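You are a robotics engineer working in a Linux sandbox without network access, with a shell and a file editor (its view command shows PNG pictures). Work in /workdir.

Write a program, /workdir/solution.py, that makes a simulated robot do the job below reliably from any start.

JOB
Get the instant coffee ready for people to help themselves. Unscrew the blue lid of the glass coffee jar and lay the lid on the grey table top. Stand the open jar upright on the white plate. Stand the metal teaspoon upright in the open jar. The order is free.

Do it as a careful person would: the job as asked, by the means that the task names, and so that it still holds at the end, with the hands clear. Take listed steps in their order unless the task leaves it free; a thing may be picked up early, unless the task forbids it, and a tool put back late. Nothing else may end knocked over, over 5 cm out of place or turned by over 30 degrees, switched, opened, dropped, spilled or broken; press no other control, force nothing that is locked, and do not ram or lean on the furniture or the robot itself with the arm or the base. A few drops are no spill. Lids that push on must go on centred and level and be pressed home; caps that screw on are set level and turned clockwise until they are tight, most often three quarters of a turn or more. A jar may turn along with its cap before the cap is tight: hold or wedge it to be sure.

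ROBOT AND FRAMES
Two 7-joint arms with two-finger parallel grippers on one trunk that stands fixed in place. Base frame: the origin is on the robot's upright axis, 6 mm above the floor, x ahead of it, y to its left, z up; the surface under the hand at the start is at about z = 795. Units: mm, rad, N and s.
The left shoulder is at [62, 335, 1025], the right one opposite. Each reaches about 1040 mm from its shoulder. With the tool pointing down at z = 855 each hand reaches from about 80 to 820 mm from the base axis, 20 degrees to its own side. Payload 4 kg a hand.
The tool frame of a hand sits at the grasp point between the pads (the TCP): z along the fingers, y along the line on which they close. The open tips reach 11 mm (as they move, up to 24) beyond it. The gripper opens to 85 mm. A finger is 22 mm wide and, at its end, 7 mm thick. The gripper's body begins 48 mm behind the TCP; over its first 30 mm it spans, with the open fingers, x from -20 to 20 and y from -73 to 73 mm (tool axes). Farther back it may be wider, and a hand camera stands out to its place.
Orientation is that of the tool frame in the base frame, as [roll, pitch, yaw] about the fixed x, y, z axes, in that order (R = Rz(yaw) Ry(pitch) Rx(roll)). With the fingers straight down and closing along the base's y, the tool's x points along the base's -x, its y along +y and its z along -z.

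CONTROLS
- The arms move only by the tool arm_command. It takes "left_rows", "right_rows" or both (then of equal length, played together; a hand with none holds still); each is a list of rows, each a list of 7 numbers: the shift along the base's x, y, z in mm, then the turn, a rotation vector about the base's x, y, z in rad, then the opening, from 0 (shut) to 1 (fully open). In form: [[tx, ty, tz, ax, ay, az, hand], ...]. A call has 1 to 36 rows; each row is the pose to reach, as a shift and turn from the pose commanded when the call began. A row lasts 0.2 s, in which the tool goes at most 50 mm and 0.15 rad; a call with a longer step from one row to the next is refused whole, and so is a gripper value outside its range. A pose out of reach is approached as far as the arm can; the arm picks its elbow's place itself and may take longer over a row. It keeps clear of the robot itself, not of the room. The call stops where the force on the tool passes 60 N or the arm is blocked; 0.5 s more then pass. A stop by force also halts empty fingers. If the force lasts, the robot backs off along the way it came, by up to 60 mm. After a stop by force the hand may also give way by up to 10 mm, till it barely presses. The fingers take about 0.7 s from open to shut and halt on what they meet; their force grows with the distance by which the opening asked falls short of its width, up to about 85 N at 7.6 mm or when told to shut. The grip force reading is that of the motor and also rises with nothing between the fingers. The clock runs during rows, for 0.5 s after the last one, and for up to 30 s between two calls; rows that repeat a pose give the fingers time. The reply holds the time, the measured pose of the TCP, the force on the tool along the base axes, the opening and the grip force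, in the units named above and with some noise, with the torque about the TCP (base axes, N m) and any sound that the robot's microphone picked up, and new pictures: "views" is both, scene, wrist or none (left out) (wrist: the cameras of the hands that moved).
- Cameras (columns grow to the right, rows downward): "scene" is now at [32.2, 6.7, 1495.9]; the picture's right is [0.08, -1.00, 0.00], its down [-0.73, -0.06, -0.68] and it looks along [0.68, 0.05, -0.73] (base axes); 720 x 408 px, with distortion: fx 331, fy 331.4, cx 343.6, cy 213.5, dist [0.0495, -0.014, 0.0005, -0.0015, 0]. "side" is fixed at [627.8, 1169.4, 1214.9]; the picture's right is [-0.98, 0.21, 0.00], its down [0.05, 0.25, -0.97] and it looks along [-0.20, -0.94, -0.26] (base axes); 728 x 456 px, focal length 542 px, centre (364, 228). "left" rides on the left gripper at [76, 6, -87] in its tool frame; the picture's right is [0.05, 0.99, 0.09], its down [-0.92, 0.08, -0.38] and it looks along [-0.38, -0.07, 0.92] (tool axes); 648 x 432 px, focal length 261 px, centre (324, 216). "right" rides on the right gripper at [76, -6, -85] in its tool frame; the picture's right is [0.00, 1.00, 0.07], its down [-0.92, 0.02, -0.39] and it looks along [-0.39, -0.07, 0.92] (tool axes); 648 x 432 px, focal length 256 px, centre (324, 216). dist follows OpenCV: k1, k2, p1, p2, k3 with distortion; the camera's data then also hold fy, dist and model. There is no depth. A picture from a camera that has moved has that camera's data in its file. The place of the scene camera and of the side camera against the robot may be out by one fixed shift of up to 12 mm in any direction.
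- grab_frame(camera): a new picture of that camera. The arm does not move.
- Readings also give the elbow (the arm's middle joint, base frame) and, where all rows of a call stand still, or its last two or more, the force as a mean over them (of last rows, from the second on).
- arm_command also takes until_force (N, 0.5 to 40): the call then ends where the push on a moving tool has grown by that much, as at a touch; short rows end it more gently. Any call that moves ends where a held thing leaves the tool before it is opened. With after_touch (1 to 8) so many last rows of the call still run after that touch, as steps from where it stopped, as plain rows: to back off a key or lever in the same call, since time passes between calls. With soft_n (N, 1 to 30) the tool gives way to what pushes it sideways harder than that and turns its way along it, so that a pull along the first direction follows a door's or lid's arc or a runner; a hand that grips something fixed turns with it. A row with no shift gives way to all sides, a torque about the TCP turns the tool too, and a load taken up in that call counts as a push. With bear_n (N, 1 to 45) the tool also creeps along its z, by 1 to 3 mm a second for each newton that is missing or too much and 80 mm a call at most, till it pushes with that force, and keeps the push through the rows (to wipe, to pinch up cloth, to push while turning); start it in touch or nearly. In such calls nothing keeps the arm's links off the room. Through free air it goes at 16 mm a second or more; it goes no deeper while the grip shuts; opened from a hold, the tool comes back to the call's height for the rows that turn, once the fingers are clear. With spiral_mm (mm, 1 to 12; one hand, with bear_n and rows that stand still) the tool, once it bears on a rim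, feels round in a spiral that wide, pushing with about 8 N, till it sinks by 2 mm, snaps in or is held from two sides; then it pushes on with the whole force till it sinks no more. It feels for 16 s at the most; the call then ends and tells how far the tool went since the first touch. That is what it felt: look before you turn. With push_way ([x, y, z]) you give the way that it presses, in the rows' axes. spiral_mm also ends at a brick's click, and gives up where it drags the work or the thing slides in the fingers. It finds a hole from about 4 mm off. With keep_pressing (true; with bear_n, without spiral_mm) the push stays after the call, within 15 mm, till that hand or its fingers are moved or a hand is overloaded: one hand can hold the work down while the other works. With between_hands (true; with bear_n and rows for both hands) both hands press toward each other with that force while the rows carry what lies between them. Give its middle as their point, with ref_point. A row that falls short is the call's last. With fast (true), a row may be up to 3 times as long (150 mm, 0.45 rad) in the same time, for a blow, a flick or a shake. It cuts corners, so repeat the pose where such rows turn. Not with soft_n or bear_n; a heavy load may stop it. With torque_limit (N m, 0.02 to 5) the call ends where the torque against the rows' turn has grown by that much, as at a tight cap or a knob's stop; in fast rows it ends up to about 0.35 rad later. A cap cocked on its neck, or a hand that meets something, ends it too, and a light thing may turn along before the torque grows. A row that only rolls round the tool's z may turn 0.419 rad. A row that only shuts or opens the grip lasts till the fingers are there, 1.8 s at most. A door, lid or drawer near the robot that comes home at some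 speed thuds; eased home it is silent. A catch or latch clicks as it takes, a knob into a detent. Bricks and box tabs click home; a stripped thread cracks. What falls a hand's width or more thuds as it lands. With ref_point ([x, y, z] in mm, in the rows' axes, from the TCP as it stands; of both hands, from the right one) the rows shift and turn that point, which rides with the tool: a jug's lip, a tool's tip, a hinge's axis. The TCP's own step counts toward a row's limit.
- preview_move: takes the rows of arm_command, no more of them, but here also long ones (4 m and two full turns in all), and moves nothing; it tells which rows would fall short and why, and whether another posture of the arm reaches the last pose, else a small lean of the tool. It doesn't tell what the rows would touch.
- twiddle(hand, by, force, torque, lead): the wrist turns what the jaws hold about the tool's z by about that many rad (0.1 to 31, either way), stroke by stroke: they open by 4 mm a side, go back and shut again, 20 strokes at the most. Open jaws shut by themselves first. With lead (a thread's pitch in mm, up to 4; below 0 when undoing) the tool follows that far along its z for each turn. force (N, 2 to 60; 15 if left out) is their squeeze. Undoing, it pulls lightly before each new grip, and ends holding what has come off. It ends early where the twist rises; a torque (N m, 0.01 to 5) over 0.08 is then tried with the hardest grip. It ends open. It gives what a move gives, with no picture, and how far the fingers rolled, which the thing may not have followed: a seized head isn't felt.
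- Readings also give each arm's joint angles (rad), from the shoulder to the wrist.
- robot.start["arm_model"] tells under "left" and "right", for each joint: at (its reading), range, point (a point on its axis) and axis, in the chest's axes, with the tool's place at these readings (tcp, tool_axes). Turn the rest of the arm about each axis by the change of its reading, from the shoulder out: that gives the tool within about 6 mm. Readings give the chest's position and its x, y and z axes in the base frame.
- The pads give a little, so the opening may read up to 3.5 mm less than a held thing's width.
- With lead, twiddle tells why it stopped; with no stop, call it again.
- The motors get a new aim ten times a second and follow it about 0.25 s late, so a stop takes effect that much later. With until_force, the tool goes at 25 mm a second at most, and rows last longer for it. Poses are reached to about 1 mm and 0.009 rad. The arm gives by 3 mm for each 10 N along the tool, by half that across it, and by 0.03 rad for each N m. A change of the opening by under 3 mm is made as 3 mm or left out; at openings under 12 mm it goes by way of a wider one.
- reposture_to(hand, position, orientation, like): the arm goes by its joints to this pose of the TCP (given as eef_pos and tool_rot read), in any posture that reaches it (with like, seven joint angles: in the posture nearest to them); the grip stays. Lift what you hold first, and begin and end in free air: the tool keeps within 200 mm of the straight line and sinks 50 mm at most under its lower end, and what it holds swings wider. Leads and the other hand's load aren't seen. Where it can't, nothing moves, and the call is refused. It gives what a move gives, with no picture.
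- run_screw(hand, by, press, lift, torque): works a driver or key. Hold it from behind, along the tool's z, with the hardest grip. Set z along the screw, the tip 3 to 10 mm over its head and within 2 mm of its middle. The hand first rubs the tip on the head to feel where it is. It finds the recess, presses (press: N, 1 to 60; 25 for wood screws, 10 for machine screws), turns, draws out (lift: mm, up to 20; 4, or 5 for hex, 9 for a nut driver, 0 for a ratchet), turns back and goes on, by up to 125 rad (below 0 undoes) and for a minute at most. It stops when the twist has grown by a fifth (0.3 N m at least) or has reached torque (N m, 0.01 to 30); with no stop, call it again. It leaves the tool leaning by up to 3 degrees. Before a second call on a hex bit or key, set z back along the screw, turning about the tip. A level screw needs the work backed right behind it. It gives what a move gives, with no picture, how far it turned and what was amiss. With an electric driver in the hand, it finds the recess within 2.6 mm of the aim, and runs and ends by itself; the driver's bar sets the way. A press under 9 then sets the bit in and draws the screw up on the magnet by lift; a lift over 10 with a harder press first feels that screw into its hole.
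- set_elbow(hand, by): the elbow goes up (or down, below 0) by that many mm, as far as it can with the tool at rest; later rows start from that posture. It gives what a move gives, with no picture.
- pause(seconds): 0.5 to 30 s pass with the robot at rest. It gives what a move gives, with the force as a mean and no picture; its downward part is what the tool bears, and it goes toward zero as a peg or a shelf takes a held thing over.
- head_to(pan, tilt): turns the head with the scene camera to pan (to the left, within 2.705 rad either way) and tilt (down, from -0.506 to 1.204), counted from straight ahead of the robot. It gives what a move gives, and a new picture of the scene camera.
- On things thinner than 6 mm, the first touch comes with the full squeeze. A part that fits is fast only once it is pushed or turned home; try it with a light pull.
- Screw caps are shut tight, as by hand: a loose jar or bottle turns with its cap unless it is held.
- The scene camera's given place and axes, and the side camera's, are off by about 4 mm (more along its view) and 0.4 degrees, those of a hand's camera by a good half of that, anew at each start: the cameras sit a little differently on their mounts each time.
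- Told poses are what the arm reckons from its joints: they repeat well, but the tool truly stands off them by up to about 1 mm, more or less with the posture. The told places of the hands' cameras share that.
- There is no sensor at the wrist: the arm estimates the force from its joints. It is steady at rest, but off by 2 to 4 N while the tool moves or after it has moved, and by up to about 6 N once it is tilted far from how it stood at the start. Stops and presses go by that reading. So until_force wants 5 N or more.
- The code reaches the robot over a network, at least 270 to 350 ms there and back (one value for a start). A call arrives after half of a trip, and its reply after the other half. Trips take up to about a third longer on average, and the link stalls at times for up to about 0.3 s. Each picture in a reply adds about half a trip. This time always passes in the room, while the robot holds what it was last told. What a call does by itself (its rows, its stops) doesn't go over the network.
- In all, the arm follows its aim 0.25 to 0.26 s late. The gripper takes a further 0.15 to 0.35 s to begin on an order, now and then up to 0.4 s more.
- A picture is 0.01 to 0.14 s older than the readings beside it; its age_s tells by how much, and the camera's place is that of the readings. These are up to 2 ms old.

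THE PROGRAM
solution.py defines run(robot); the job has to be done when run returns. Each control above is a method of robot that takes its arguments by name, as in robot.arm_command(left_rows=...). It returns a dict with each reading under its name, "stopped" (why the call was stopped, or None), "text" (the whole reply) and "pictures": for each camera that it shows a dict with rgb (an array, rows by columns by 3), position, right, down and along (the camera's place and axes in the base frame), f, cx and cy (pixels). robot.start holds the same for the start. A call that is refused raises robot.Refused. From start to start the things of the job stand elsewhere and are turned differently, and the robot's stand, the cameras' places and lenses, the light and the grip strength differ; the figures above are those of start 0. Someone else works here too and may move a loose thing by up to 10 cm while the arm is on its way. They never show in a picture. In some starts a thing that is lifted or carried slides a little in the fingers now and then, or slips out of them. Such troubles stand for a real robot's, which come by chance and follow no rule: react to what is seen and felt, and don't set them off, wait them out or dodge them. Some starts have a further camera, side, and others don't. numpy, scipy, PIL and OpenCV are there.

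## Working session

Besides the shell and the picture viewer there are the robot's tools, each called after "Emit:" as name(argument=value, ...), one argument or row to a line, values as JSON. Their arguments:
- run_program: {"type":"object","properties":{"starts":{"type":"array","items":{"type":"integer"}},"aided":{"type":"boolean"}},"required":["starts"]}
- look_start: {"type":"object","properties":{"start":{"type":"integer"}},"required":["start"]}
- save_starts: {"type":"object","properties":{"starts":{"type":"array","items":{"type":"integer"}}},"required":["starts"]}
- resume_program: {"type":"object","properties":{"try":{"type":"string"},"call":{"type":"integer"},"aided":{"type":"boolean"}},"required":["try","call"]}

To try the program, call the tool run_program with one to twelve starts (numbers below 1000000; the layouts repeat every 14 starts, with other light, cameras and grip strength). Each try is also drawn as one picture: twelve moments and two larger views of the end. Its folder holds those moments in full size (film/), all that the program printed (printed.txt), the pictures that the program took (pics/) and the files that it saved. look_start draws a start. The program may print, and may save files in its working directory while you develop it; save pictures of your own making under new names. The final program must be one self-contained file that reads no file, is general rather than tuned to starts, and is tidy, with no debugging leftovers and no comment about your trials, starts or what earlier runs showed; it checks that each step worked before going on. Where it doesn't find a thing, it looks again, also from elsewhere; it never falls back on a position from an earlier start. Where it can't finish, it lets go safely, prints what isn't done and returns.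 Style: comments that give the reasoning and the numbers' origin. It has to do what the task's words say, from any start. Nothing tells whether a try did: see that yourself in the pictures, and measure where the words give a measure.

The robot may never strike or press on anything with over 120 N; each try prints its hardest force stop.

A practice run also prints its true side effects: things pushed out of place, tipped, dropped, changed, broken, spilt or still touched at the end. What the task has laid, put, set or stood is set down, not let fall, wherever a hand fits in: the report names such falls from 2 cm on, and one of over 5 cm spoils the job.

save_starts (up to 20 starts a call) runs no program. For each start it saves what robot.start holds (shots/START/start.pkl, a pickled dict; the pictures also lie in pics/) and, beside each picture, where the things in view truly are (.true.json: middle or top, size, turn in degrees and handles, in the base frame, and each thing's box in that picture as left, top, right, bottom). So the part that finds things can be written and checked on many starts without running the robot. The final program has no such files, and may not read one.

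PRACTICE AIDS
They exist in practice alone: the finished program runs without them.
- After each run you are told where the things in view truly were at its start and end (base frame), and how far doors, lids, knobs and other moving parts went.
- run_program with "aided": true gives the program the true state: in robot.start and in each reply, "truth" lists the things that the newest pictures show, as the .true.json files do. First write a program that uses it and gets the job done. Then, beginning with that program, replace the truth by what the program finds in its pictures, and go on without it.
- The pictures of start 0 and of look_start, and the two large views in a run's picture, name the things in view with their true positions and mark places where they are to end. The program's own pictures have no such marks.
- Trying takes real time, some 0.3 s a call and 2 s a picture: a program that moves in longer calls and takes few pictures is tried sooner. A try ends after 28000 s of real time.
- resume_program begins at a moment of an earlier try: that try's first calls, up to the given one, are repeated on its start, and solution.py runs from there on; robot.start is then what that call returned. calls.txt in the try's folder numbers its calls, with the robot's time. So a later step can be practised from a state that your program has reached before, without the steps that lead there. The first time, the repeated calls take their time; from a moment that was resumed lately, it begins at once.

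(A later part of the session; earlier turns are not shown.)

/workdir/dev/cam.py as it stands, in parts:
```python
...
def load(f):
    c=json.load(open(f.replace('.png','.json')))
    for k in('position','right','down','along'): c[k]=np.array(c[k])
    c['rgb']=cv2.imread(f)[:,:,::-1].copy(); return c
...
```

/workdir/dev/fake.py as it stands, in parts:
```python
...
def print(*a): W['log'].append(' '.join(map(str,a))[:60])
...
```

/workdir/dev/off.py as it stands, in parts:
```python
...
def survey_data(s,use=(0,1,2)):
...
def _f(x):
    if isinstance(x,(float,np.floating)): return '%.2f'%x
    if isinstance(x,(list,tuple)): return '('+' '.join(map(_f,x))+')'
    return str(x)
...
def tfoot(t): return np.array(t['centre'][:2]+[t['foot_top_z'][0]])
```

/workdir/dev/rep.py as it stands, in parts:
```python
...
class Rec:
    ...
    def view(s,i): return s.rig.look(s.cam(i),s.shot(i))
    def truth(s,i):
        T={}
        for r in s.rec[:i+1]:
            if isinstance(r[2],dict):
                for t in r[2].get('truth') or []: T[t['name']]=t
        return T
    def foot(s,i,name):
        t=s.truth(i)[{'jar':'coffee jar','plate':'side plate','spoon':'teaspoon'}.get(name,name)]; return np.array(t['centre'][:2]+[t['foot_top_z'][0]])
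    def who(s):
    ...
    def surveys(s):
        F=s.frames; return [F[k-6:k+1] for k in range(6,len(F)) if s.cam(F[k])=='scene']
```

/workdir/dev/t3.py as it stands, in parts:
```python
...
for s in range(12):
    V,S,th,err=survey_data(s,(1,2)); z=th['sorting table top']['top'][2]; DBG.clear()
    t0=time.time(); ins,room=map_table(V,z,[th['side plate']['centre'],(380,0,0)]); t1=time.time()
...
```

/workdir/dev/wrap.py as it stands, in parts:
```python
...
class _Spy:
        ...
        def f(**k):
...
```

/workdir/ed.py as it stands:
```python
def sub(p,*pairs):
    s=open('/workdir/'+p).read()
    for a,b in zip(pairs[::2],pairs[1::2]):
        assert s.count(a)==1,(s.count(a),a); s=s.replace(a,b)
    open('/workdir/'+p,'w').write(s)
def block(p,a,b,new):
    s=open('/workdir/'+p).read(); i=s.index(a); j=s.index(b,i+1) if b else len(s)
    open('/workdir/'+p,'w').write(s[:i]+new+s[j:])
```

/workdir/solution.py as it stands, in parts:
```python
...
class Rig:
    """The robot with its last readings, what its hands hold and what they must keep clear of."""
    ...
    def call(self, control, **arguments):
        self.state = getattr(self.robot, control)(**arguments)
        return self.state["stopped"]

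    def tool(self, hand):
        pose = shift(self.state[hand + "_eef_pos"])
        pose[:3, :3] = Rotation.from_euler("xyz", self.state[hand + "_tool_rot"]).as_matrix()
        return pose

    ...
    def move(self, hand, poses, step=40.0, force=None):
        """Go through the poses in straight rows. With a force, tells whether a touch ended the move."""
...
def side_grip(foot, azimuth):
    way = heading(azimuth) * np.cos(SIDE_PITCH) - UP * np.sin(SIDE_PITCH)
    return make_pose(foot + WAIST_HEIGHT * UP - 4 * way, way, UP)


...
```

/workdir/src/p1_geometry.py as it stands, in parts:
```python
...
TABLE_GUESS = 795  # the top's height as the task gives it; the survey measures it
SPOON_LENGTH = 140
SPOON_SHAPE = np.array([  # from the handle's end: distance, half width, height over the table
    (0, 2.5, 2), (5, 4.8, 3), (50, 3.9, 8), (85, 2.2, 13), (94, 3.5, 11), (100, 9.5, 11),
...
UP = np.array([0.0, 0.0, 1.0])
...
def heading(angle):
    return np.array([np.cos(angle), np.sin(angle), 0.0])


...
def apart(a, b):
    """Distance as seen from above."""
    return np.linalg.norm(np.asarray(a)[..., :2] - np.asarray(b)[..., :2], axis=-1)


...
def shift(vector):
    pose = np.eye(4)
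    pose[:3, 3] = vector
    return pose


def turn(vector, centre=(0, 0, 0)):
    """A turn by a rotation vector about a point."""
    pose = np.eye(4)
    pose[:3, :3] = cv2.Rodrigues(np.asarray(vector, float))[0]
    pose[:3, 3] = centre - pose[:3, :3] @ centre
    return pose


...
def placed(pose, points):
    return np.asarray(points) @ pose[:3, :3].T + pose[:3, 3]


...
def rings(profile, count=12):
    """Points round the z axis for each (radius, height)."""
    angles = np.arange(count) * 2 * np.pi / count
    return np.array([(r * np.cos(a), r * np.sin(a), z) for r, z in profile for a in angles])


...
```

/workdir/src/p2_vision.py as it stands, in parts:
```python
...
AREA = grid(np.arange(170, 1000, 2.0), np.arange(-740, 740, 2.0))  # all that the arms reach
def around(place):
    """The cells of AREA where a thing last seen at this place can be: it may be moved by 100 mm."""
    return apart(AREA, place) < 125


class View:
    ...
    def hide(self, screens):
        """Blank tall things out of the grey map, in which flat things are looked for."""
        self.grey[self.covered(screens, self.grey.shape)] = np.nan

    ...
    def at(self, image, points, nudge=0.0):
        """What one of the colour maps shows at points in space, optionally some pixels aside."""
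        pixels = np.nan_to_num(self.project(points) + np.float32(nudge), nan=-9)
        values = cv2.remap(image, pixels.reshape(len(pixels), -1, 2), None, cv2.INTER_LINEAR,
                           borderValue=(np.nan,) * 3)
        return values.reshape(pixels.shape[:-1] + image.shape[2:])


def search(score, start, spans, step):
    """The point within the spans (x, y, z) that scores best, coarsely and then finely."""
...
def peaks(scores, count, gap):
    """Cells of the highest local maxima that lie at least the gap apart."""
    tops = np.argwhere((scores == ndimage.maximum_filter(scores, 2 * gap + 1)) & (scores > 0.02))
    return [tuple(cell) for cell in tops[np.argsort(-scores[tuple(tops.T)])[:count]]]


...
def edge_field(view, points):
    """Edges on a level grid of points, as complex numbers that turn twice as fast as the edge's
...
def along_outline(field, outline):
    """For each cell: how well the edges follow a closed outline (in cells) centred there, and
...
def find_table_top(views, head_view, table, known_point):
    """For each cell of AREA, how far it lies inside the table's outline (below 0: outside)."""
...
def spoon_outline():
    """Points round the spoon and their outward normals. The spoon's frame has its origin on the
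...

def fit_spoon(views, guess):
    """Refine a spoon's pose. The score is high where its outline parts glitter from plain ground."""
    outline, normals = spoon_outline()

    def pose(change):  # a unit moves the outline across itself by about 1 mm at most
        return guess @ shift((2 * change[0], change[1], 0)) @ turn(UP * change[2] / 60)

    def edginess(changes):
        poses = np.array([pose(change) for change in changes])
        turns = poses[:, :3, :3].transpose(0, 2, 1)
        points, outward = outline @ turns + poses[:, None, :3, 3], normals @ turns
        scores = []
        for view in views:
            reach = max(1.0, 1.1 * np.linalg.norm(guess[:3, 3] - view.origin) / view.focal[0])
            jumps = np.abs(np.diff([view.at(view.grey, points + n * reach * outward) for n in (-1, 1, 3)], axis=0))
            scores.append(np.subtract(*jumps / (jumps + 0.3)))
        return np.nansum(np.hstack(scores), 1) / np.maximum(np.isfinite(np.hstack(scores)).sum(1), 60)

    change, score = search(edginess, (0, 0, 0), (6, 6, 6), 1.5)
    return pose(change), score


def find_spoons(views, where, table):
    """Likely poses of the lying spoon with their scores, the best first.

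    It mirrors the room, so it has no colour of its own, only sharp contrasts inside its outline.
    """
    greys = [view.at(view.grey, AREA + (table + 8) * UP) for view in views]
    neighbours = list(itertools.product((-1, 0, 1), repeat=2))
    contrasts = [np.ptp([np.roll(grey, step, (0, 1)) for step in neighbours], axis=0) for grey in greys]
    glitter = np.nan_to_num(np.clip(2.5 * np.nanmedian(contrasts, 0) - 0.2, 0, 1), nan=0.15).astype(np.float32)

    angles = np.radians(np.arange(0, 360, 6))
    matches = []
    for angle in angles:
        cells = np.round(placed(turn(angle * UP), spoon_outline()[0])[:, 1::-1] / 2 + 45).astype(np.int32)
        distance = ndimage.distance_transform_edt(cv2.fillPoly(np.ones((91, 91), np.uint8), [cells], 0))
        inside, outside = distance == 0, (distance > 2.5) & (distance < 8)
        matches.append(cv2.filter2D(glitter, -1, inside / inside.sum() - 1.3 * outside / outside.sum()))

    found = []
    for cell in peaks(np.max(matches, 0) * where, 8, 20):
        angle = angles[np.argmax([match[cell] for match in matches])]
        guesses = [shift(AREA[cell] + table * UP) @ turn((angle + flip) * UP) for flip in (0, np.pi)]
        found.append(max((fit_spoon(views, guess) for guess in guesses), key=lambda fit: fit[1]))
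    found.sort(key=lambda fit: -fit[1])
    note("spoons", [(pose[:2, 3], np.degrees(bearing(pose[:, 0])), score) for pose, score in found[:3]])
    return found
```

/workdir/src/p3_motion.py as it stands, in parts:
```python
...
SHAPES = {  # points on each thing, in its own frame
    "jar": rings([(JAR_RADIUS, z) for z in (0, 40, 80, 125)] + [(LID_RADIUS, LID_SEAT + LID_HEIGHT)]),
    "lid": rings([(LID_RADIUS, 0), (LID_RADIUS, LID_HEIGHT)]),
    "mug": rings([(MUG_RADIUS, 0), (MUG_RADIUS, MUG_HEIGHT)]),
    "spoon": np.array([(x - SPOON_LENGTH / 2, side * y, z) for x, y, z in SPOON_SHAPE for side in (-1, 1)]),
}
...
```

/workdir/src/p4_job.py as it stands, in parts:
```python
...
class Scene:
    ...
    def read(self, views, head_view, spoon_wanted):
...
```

View /tmp/a.png

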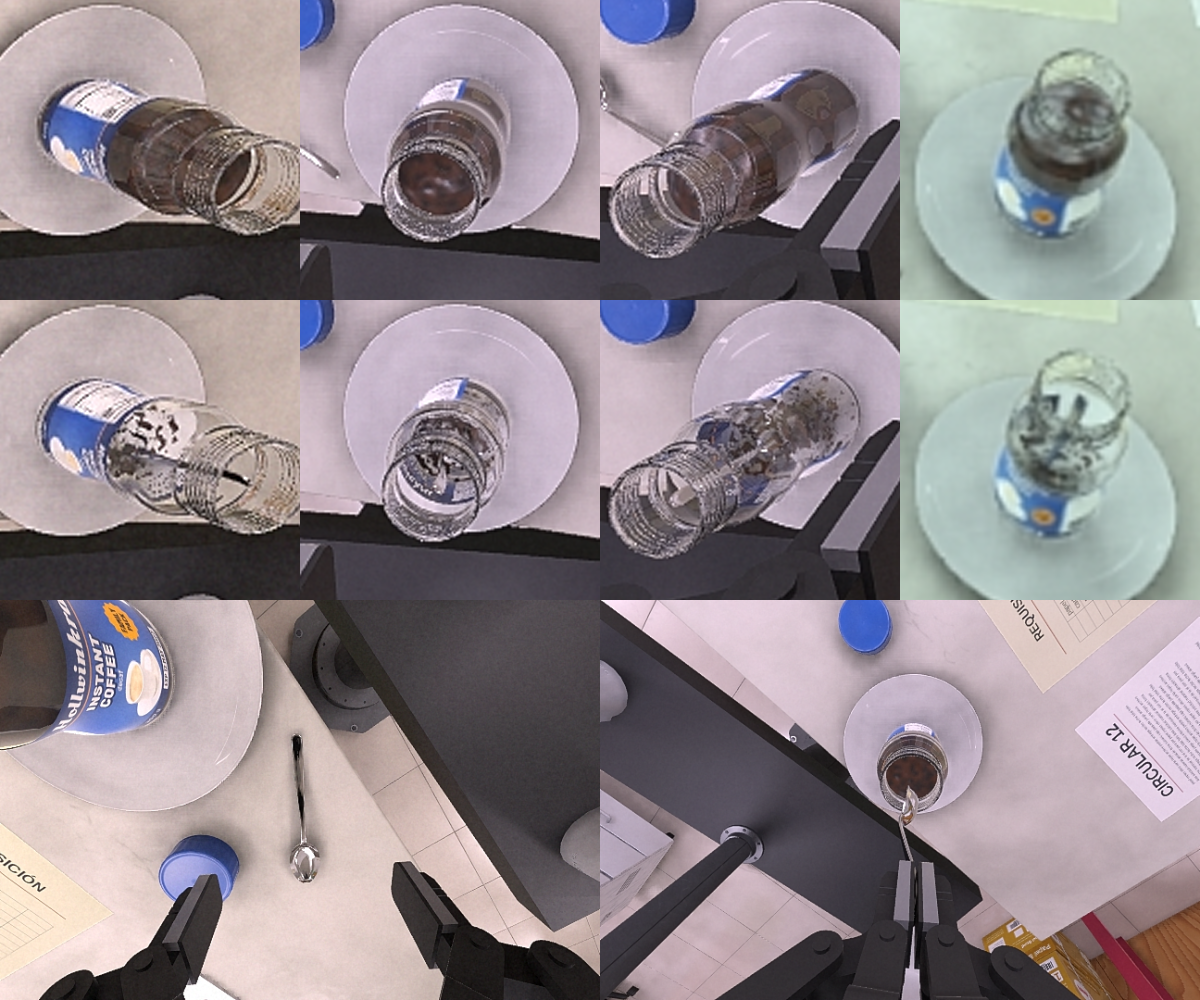

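```bash
cd /workdir && cat > /tmp/a.py <<'EOF'
exec(open('/workdir/dev/rep.py').read())
def ringmap(views,base,prof):
    match,seen=np.sum([along_outline(edge_field(v,AREA+(base+h)*UP),rings([(r/2,0)],300)[:,:2]) for v in views for r,h in prof],0)/len(prof)
    return match/np.maximum(seen,0.45*np.sqrt(len(views)))
for n,sets in (('013_start3',None),('012_start3',None)):
    R=Rec(n); S=R.surveys()
    for ii in [s[:6] for s in (S[1:4] if n[2]=='3' else S[-2:])]+([[82]]+[[k] for k in S[2][:6]] if n[2]=='3' else []):
        V=[R.view(i) for i in ii]; f=R.foot(ii[-1],'jar')
        for prof in (((28.5,163),),((28.5,163),(30,150),(30,137))):
            t0=time.time(); m=ringmap(V,f[2],prof); print(n,ii,len(prof),_f([((AREA[c]-f)[:2],m[c]) for c in peaks(m,3,12)]),round(time.time()-t0,1))
EOF
python /tmp/a.py
```

```text
013_start3 [48, 49, 52, 53, 56, 57] 1 (([-1. -2.] 0.68) ([-71. 512.] 0.53) ([ 469. -268.] 0.50)) 0.3
013_start3 [48, 49, 52, 53, 56, 57] 3 (([-1.  0.] 0.44) ([-113. -142.] 0.40) ([-81. 510.] 0.37)) 1.0
013_start3 [94, 95, 98, 99, 102, 103] 1 (([ 1. -2.] 0.60) ([-71. 512.] 0.52) ([ -97. -138.] 0.51)) 0.3
013_start3 [94, 95, 98, 99, 102, 103] 3 (([-113. -142.] 0.39) ([ 1. -2.] 0.39) ([-83. 510.] 0.34)) 1.0
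013_start3 [113, 114, 117, 118, 121, 122] 1 (([ 1. -2.] 0.64) ([-71. 512.] 0.53) ([ 469. -268.] 0.51)) 0.3
013_start3 [113, 114, 117, 118, 121, 122] 3 (([-113. -142.] 0.40) ([1. 0.] 0.39) ([-113.  420.] 0.35)) 1.0
013_start3 [82] 1 (([-109.  272.] 0.77) ([ 77. 112.] 0.71) ([1. 0.] 0.71)) 0.1
013_start3 [82] 3 (([ 79. 116.] 0.68) ([-1.  4.] 0.60) ([-117.  286.] 0.38)) 0.2
013_start3 [94] 1 (([107. 214.] 0.73) ([ 1. -2.] 0.62) ([105. 526.] 0.61)) 0.1
013_start3 [94] 3 (([103. 206.] 0.60) ([107. 536.] 0.53) ([-109. -138.] 0.40)) 0.2
013_start3 [95] 1 (([103.  78.] 0.76) ([23. -8.] 0.60) ([ -67. -442.] 0.55)) 0.1
013_start3 [95] 3 (([101.  84.] 0.64) ([13. -6.] 0.54) ([-113. -142.] 0.41)) 0.2
013_start3 [98] 1 (([169. 196.] 0.87) ([375. 708.] 0.39) ([159. 726.] 0.39)) 0.1
013_start3 [98] 3 (([163. 190.] 0.60) ([475.   4.] 0.32) ([105. 138.] 0.26)) 0.2
013_start3 [99] 1 (([109. -10.] 0.64) ([167.  86.] 0.61) ([ 469. -272.] 0.55)) 0.1
013_start3 [99] 3 (([159.  92.] 0.51) ([103. -12.] 0.50) ([269. 366.] 0.40)) 0.2
013_start3 [102] 1 (([-71. 512.] 0.91) ([ 63. 172.] 0.76) ([125. 286.] 0.75)) 0.1
013_start3 [102] 3 (([127. 612.] 0.64) ([-91. 506.] 0.64) ([123. 274.] 0.47)) 0.2
013_start3 [103] 1 (([ -73. -236.] 0.97) ([123.   2.] 0.72) ([-1. -2.] 0.63)) 0.1
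013_start3 [103] 3 (([ -83. -234.] 0.66) ([115.  14.] 0.45) ([ 3. -2.] 0.40)) 0.2
012_start3 [231, 232, 235, 236, 239, 240] 1 (([-1. -1.] 0.60) ([-133. -167.] 0.54) ([-109.  483.] 0.54)) 0.3
012_start3 [231, 232, 235, 236, 239, 240] 3 (([-1. -1.] 0.46) ([-151. -171.] 0.38) ([-121.  481.] 0.37)) 1.0
012_start3 [246, 247, 250, 251, 254, 255] 1 (([-1. -1.] 0.59) ([-109.  483.] 0.54) ([-133. -167.] 0.48)) 0.3
012_start3 [246, 247, 250, 251, 254, 255] 3 (([-1. -1.] 0.45) ([-151. -171.] 0.38) ([-119.  481.] 0.36)) 0.9
```

```bash
cd /workdir && cat > /tmp/a.py <<'EOF'
exec(open('/workdir/dev/rep.py').read())
def ringmap(views,base,floor):
    match,seen=np.sum([along_outline(edge_field(v,AREA+(base+163)*UP),rings([(28.5/2,0)],300)[:,:2]) for v in views],0)
    return match/np.maximum(seen,floor),seen
for n in ('013_start3','012_start3'):
    R=Rec(n); S=R.surveys()
    ins=find_table_top([R.view(i) for i in S[0][:6]],R.view(S[0][6]),801,480*heading(0))
    for ii in [s[:6] for s in (S[1:6] if n[2]=='3' else S[-2:])]:
        V=[R.view(i) for i in ii]; f=R.foot(ii[-1],'jar')
        for dz in (0,-6):
            m,seen=ringmap(V,f[2]+dz,2.5); print(n,ii[0],dz,_f([((AREA[c]-f)[:2],m[c],seen[c]) for c in peaks(m*(ins>20),3,12)]))
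EOF
python /tmp/a.py; cat > /tmp/b.py <<'EOF'
exec(open('/workdir/dev/rep.py').read())
def parts(views,pose):
    outline,normals=spoon_outline(); P=placed(pose,outline)[None]; N=(normals@pose[:3,:3].T)[None]; S=[]
    for view in views:
        reach = max(1.0, 1.1 * np.linalg.norm(pose[:3, 3] - view.origin) / view.focal[0])
        j=np.abs(np.diff([view.at(view.grey,P+n*reach*N) for n in (-1,1,3)],axis=0)); S.append(np.subtract(*j/(j+.3))[0])
    S=np.array(S); q=(outline[:,0]>24)*2+(outline[:,1]>0)
    Q=np.array([np.nansum(S[:,q==k])/max(np.isfinite(S[:,q==k]).sum(),1) for k in range(4)])
    return '[%s n%.1f]'%(' '.join('%.2f'%x for x in Q),np.isfinite(S).sum()/len(outline))
def go(name,V,z,th,ins):
    tall=[SHAPES['jar']+tfoot(th['coffee jar']),SHAPES['mug']+tfoot(th['mug'])]
    for v in V: v.hide(tall)
    F=find_spoons(V,ins,z)
    print(name,*[('T' if apart(p[:3,3],tfoot(th['teaspoon']))<10 else 'f')+'%.2f'%s+parts(V,p) for p,s in F[:4]])
def rect(t,m): 
    a=np.radians(t['yaw']); c=np.array(t['top']); return np.minimum(600-np.abs((AREA-c)@heading(a)),300-np.abs((AREA-c)@heading(a+np.pi/2)))>m
for n in ('013_start0','013_start3'):
    R=Rec(n); ii=R.surveys()[0]; th=R.truth(ii[-1]); t=th['sorting table top']
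    go(n,[R.view(i) for i in ii[:6]],t['top'][2],th,rect(t,0))
go('close',[R.view(60)],801,th,rect(t,0)&around(tfoot(th['teaspoon'])))
for s in range(12):
    V,H,th,err=survey_data(s); t=th['sorting table top']; go(s,V,t['top'][2],th,rect(t,0))
EOF
python /tmp/b.py
```

```text
013_start3 48 0 (([-1. -2.] 0.68 2.55) ([129. 612.] 0.31 2.00) ([103.  78.] 0.29 2.83))
013_start3 48 -6 (([-5.  0.] 0.54 2.54) ([97. 82.] 0.36 2.86) ([131. 614.] 0.28 2.00))
013_start3 94 0 (([ 1. -2.] 0.60 2.61) ([107. 216.] 0.29 3.57) ([101.  84.] 0.29 2.70))
013_start3 94 -6 (([-1. -2.] 0.45 2.61) ([97. 84.] 0.34 2.80) ([103. 212.] 0.30 3.57))
013_start3 113 0 (([ 1. -2.] 0.64 2.56) ([131. 612.] 0.29 2.00) ([107. 214.] 0.29 3.60))
013_start3 113 -6 (([-1.  2.] 0.44 2.57) ([97. 84.] 0.35 2.77) ([103. 212.] 0.30 3.60))
013_start3 132 0 (([ 1. -2.] 0.63 2.57) ([131. 612.] 0.31 2.00) ([107.  78.] 0.29 2.80))
013_start3 132 -6 (([-1. -2.] 0.49 2.57) ([97. 84.] 0.33 2.76) ([127. 602.] 0.28 2.00))
013_start3 151 0 (([ 1. -2.] 0.68 2.55) ([131. 612.] 0.31 2.00) ([97. 82.] 0.29 2.70))
013_start3 151 -6 (([-1. -2.] 0.48 2.54) ([97. 84.] 0.34 2.78) ([107. 210.] 0.29 3.58))
012_start3 231 0 (([-1. -1.] 0.60 3.00) ([83. 67.] 0.35 2.54) ([ 93. 583.] 0.30 2.00))
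012_start3 231 -6 (([-5.  1.] 0.47 3.00) ([83. 69.] 0.34 2.62) ([ 93. 585.] 0.28 2.00))
012_start3 246 0 (([-1. -1.] 0.59 3.00) ([81. 65.] 0.32 2.59) ([ 93. 583.] 0.30 2.00))
012_start3 246 -6 (([-5. -1.] 0.53 3.00) ([83. 69.] 0.34 2.65) ([ 89. 575.] 0.29 2.00))
013_start0 f0.29[0.44 0.49 0.08 -0.00 n2.6] T0.23[0.27 0.22 0.24 0.21 n5.7] f0.23[0.45 0.25 -0.00 0.16 n3.3] f0.16[0.11 0.17 0.27 0.13 n3.7]
013_start3 T0.26[0.24 0.29 0.21 0.30 n4.5] f0.24[0.45 0.27 0.17 0.05 n2.9] f0.18[0.17 0.15 0.29 0.15 n3.0] f0.17[0.34 0.20 0.01 0.17 n3.2]
close T0.28[0.40 0.16 0.28 0.27 n1.0] f0.13[0.01 0.03 0.26 0.22 n1.0] f0.09[0.01 0.01 0.17 0.16 n1.0]
0 f0.31[0.37 0.47 0.22 0.07 n2.5] f0.27[0.48 0.40 0.02 0.13 n3.0] T0.27[0.26 0.28 0.24 0.30 n6.0] f0.22[0.44 0.21 0.03 0.03 n2.1]
1 T0.23[0.28 0.19 0.31 0.15 n5.5] f0.19[0.23 0.33 0.02 0.04 n2.8] f0.13[0.00 0.03 0.14 0.30 n4.8] f0.13[0.16 0.10 0.05 0.20 n5.2]
2 f0.26[0.52 0.20 0.01 0.09 n2.0] T0.25[0.30 0.28 0.21 0.21 n3.1] f0.24[0.20 0.52 0.06 -0.01 n1.8] f0.24[0.18 0.50 0.12 0.00 n2.2]
3 f0.30[0.24 0.64 0.15 0.02 n1.6] T0.27[0.26 0.31 0.22 0.28 n3.3] f0.27[0.27 0.43 0.01 0.24 n2.5] f0.26[0.62 0.15 0.10 0.00 n2.6]
4 T0.29[0.27 0.29 0.30 0.29 n5.1] f0.29[0.39 0.46 -0.00 0.09 n1.3] f0.22[0.35 0.32 0.00 0.08 n2.0] f0.17[0.15 0.13 0.20 0.20 n3.7]
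5 T0.25[0.27 0.22 0.26 0.25 n3.4] f0.16[0.00 0.02 0.18 0.25 n2.2] f0.15[0.15 0.13 0.22 0.13 n3.0] f0.14[0.38 0.04 0.02 0.00 n1.7]
6 f0.28[0.57 0.28 0.01 0.17 n2.3] T0.27[0.23 0.28 0.31 0.27 n3.0] f0.26[0.34 0.36 0.19 -0.00 n3.1] f0.25[0.58 0.02 0.33 -0.01 n1.3]
7 T0.20[0.25 0.18 0.26 0.13 n3.7] f0.17[0.36 0.22 0.02 0.02 n2.5] f0.15[0.26 0.18 0.06 0.03 n2.6] f0.14[0.07 0.35 -0.00 0.03 n2.4]
8 f0.29[0.39 0.46 0.03 0.12 n2.4] f0.25[0.44 0.38 0.07 0.01 n2.6] f0.24[0.23 0.45 0.01 0.08 n1.4] f0.22[0.40 0.29 0.16 0.00 n2.0]
9 T0.15[0.16 0.16 0.07 0.23 n4.0] f0.14[0.16 0.23 0.13 0.03 n3.8] f0.12[0.02 0.35 0.12 -0.02 n4.6] f0.12[0.14 0.11 0.13 0.11 n4.0]
10 T0.22[0.22 0.17 0.18 0.34 n1.2] f0.14[0.14 0.33 0.03 0.05 n2.0] f0.14[0.19 0.17 0.06 0.13 n3.0] f0.12[0.14 0.12 0.10 0.14 n4.4]
11 f0.30[0.40 0.41 0.01 0.23 n2.5] f0.28[0.26 0.51 0.22 0.01 n2.4] f0.24[0.23 0.50 0.10 0.00 n2.4] f0.24[0.41 0.11 0.15 0.27 n2.4]
```

```bash
cd /workdir && python - <<'EOF'
from ed import *
block('src/p2_vision.py','def fit_spoon','def find_spoons','''def fit_spoon(views, guess):
    """Refine a spoon's pose. The score is high where the picture changes across the outline but
    neither beside it nor, as print does, along it; and that on both sides of handle and bowl."""
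    outline, normals = spoon_outline()
    quarter = 2 * (outline[:, 0] > SPOON_NECK - SPOON_LENGTH / 2) + (outline[:, 1] > 0)

    def pose(change):  # a unit moves the outline across itself by about 1 mm at most
        return guess @ shift((2 * change[0], change[1], 0)) @ turn(UP * change[2] / 60)

    def edginess(changes):
        poses = np.array([pose(change) for change in changes])
        turns = poses[:, :3, :3].transpose(0, 2, 1)
        points, outward = outline @ turns + poses[:, None, :3, 3], normals @ turns
        offsets, scores = (2 * np.cross(UP, outward) - outward, -outward, outward, 3 * outward), []
        for view in views:
            reach = max(1.0, 1.1 * np.linalg.norm(guess[:3, 3] - view.origin) / view.focal[0])
            jumps = np.abs(np.diff([view.at(view.grey, points + reach * offset) for offset in offsets], axis=0))
            along, across, beside = jumps / (jumps + 0.3)
            scores.append(across - np.maximum(beside, 0.7 * along))
        quarters = np.nan_to_num([np.nanmean(np.array(scores)[..., quarter == k], (0, 2)) for k in range(4)])
        return 0.7 * quarters.mean(0) + 0.3 * quarters.min(0)

    change, score = search(edginess, (0, 0, 0), (6, 6, 6), 1.5)
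    return pose(change), score


''')
sub('src/p1_geometry.py','SPOON_LENGTH = 140\n','SPOON_LENGTH, SPOON_NECK = 140, 94\n')
EOF
sed -i 's/rect(t,0)/rect(t,22)/g; s/+parts(V,p) for/+(str((p[:3,3]-tfoot(th["teaspoon"]))[:2])+"%.0f"%np.degrees(wrap(bearing(p[:,0])-np.radians(th["teaspoon"]["yaw"]))) if apart(p[:3,3],tfoot(th["teaspoon"]))<30 else "") for/' /tmp/b.py; time python /tmp/b.py
```

```text
013_start0 T0.16[-3.4 -1. ]1 f0.07 f0.06 f0.06
013_start3 T0.17[ 2.4 -0.4]-0 f0.08 f0.08 f0.05
close T0.18[-0.3 -0.7]-0 f0.06 f0.01
0 T0.19[-2.5  1.2]0 f0.08 f0.07 f0.07
1 T0.14[-1.   0.4]-0 f0.09 f0.09 f0.07
2 T0.16[-0.2  1.7]-1 f0.08 f0.07 f0.06
3 T0.16[ 1.1 -0.3]-0 f0.08 f0.07 f0.06
4 T0.20[-1. -1.]1 f0.08 f0.07 f0.07
5 T0.18[ 0.8 -0.8]1 f0.08 f0.07 f0.06
6 T0.19[-2.9  0.8]0 f0.06 f0.05 f0.05
7 T0.10[ 3.6 -1.4]1 f0.07 f0.07 f0.07
8 T0.11[-1.4  1.4]1 f0.09 f0.08 f0.08
9 T0.09[-0.3 -0.2]-2 f0.08 f0.07 f0.07
10 T0.15[-1.8  1.8]1 f0.09 f0.08 f0.05
11 T0.15[-0.4  0.6]-0 f0.09 f0.07 f0.06
real	0m56.871s
user	0m55.264s
sys	0m1.628s
```

```bash
cd /workdir && sed -n 24,28p runs/013_start0/calls.txt | cut -c1-150; cat > dev/e9.py <<'EOF'
def run(robot):
    import pickle
    st=dict(pickle.load(open('/workdir/shots/0/start.pkl','rb'))) if 'arm_model' not in robot.start else {}
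    st.update(robot.start); 
    class R: 
        start=st
        def __getattr__(s,n): return getattr(robot,n)
    rig=Rig(R()); h='right'; rig.asked[h]=0; sh=rig.arms[h].shoulder
    for reach in (800,840,870,900,930):
        foot=np.append((sh+reach*heading(0.72))[:2],795+60)
        top=side_grip(foot,0.8); rig.move(h,[top],20.)
        rig.move(h,[shift(-30*UP)@top],10.); z0=rig.tool(h)[2,3]
        s=rig.call('arm_command',right_rows=[[0,0,7.5*k,0,0,0,0] for k in (1,2,3,4)]); z1=rig.tool(h)[2,3]
        rig.call('pause',seconds=2); print(reach,round(z0-top[2,3],1),round(z1-z0,1),round(rig.tool(h)[2,3]-z0,1),s)
EOF
cat src/p[123]*.py dev/e9.py > solution.py
```

```text
24 71.5 s reposture_to
25 73.1 s arm_command
26 77.9 s arm_command
27 78.2 s grab_frame
28 84.4 s arm_command
```

Emit:
resume_program(
  try="013_start0",
  call=25,
)

```text
start 0: the program crashed; ended at 73 s after 0 calls; force stops 0; side effects: coffee jar is still touched; picture: runs/014_start0/film.png
truly, at the start (base frame, mm): coffee jar middle [738.0, 64.0, 876.0], turned -178.0 degrees; sorting table top top [524.0, 60.0, 795.0], turned -85.0 degrees; side plate middle [694.0, 361.0, 804.0], turned 163.0 degrees; teaspoon middle [661.0, -61.0, 802.0], turned 92.0 degrees; original contract middle [461.0, -126.0, 796.0], turned -76.0 degrees; requisition form middle [394.0, 180.0, 795.0], its own corners [[253.0, 287.0, 795.0], [255.0, 71.0, 795.0], [534.0, 74.0, 795.0], [532.0, 290.0, 795.0]], 100% lying open; lid middle [738.0, 64.0, 948.0], turned -178.0 degrees
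truly, at the end (base frame, mm): coffee jar middle [738.0, 65.0, 913.0], turned -177.0 degrees; sorting table top top [524.0, 60.0, 795.0], turned -85.0 degrees; side plate middle [694.0, 361.0, 804.0], turned 163.0 degrees; teaspoon middle [661.0, -61.0, 802.0], turned 92.0 degrees; lid middle [738.0, 65.0, 985.0], turned -177.0 degrees; original contract middle [461.0, -126.0, 796.0], turned -76.0 degrees; mug middle [681.0, -306.0, 842.0], turned -92.0 degrees; requisition form middle [394.0, 180.0, 795.0], its own corners [[253.0, 287.0, 795.0], [255.0, 71.0, 795.0], [534.0, 74.0, 795.0], [532.0, 290.0, 795.0]], 100% lying open; circular middle [372.0, 449.0, 795.0], its own corners [[220.0, 538.0, 795.0], [248.0, 324.0, 795.0], [525.0, 361.0, 795.0], [496.0, 575.0, 795.0]], 100% lying open
Traceback (most recent call last):
  File "solution.py", line 797, in run
    top=side_grip(foot,0.8); rig.move(h,[top],20.)
        ^^^^^^^^^
NameError: name 'side_grip' is not defined
```

```bash
cd /workdir && cat src/p[1234]*.py dev/e9.py > solution.py
```

```text
(no output)
```

Emit:
resume_program(
  try="013_start0",
  call=25,
)

```text
start 0: the program ran to its end; ended at 112 s after 20 calls; force stops 0; side effects: coffee jar is still touched; picture: runs/015_start0/film.png
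truly, at the start (base frame, mm): coffee jar middle [738.0, 64.0, 876.0], turned -178.0 degrees; sorting table top top [524.0, 60.0, 795.0], turned -85.0 degrees; side plate middle [694.0, 361.0, 804.0], turned 163.0 degrees; teaspoon middle [661.0, -61.0, 802.0], turned 92.0 degrees; original contract middle [461.0, -126.0, 796.0], turned -76.0 degrees; requisition form middle [394.0, 180.0, 795.0], its own corners [[253.0, 287.0, 795.0], [255.0, 71.0, 795.0], [534.0, 74.0, 795.0], [532.0, 290.0, 795.0]], 100% lying open; lid middle [738.0, 64.0, 948.0], turned -178.0 degrees
truly, at the end (base frame, mm): coffee jar middle [760.0, 284.0, 904.0], turned 169.0 degrees; sorting table top top [524.0, 60.0, 795.0], turned -85.0 degrees; side plate middle [694.0, 361.0, 804.0], turned 163.0 degrees; teaspoon middle [661.0, -61.0, 802.0], turned 92.0 degrees; lid middle [762.0, 285.0, 976.0], turned 169.0 degrees; requisition form middle [394.0, 180.0, 795.0], its own corners [[253.0, 287.0, 795.0], [255.0, 71.0, 795.0], [534.0, 74.0, 795.0], [532.0, 290.0, 795.0]], 100% lying open; circular middle [372.0, 449.0, 795.0], its own corners [[220.0, 538.0, 795.0], [248.0, 324.0, 795.0], [525.0, 361.0, 795.0], [496.0, 575.0, 795.0]], 100% lying open
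800 -30.9 31.2 30.3 None
840 -29.9 29.5 29.5 None
870 -29.6 29.8 29.3 None
900 -31.2 30.3 30.5 None
930 -30.2 -4.1 -0.3 stopped in row 4 (right hand): the arm was blocked; the commanded pose is now the measured one
```

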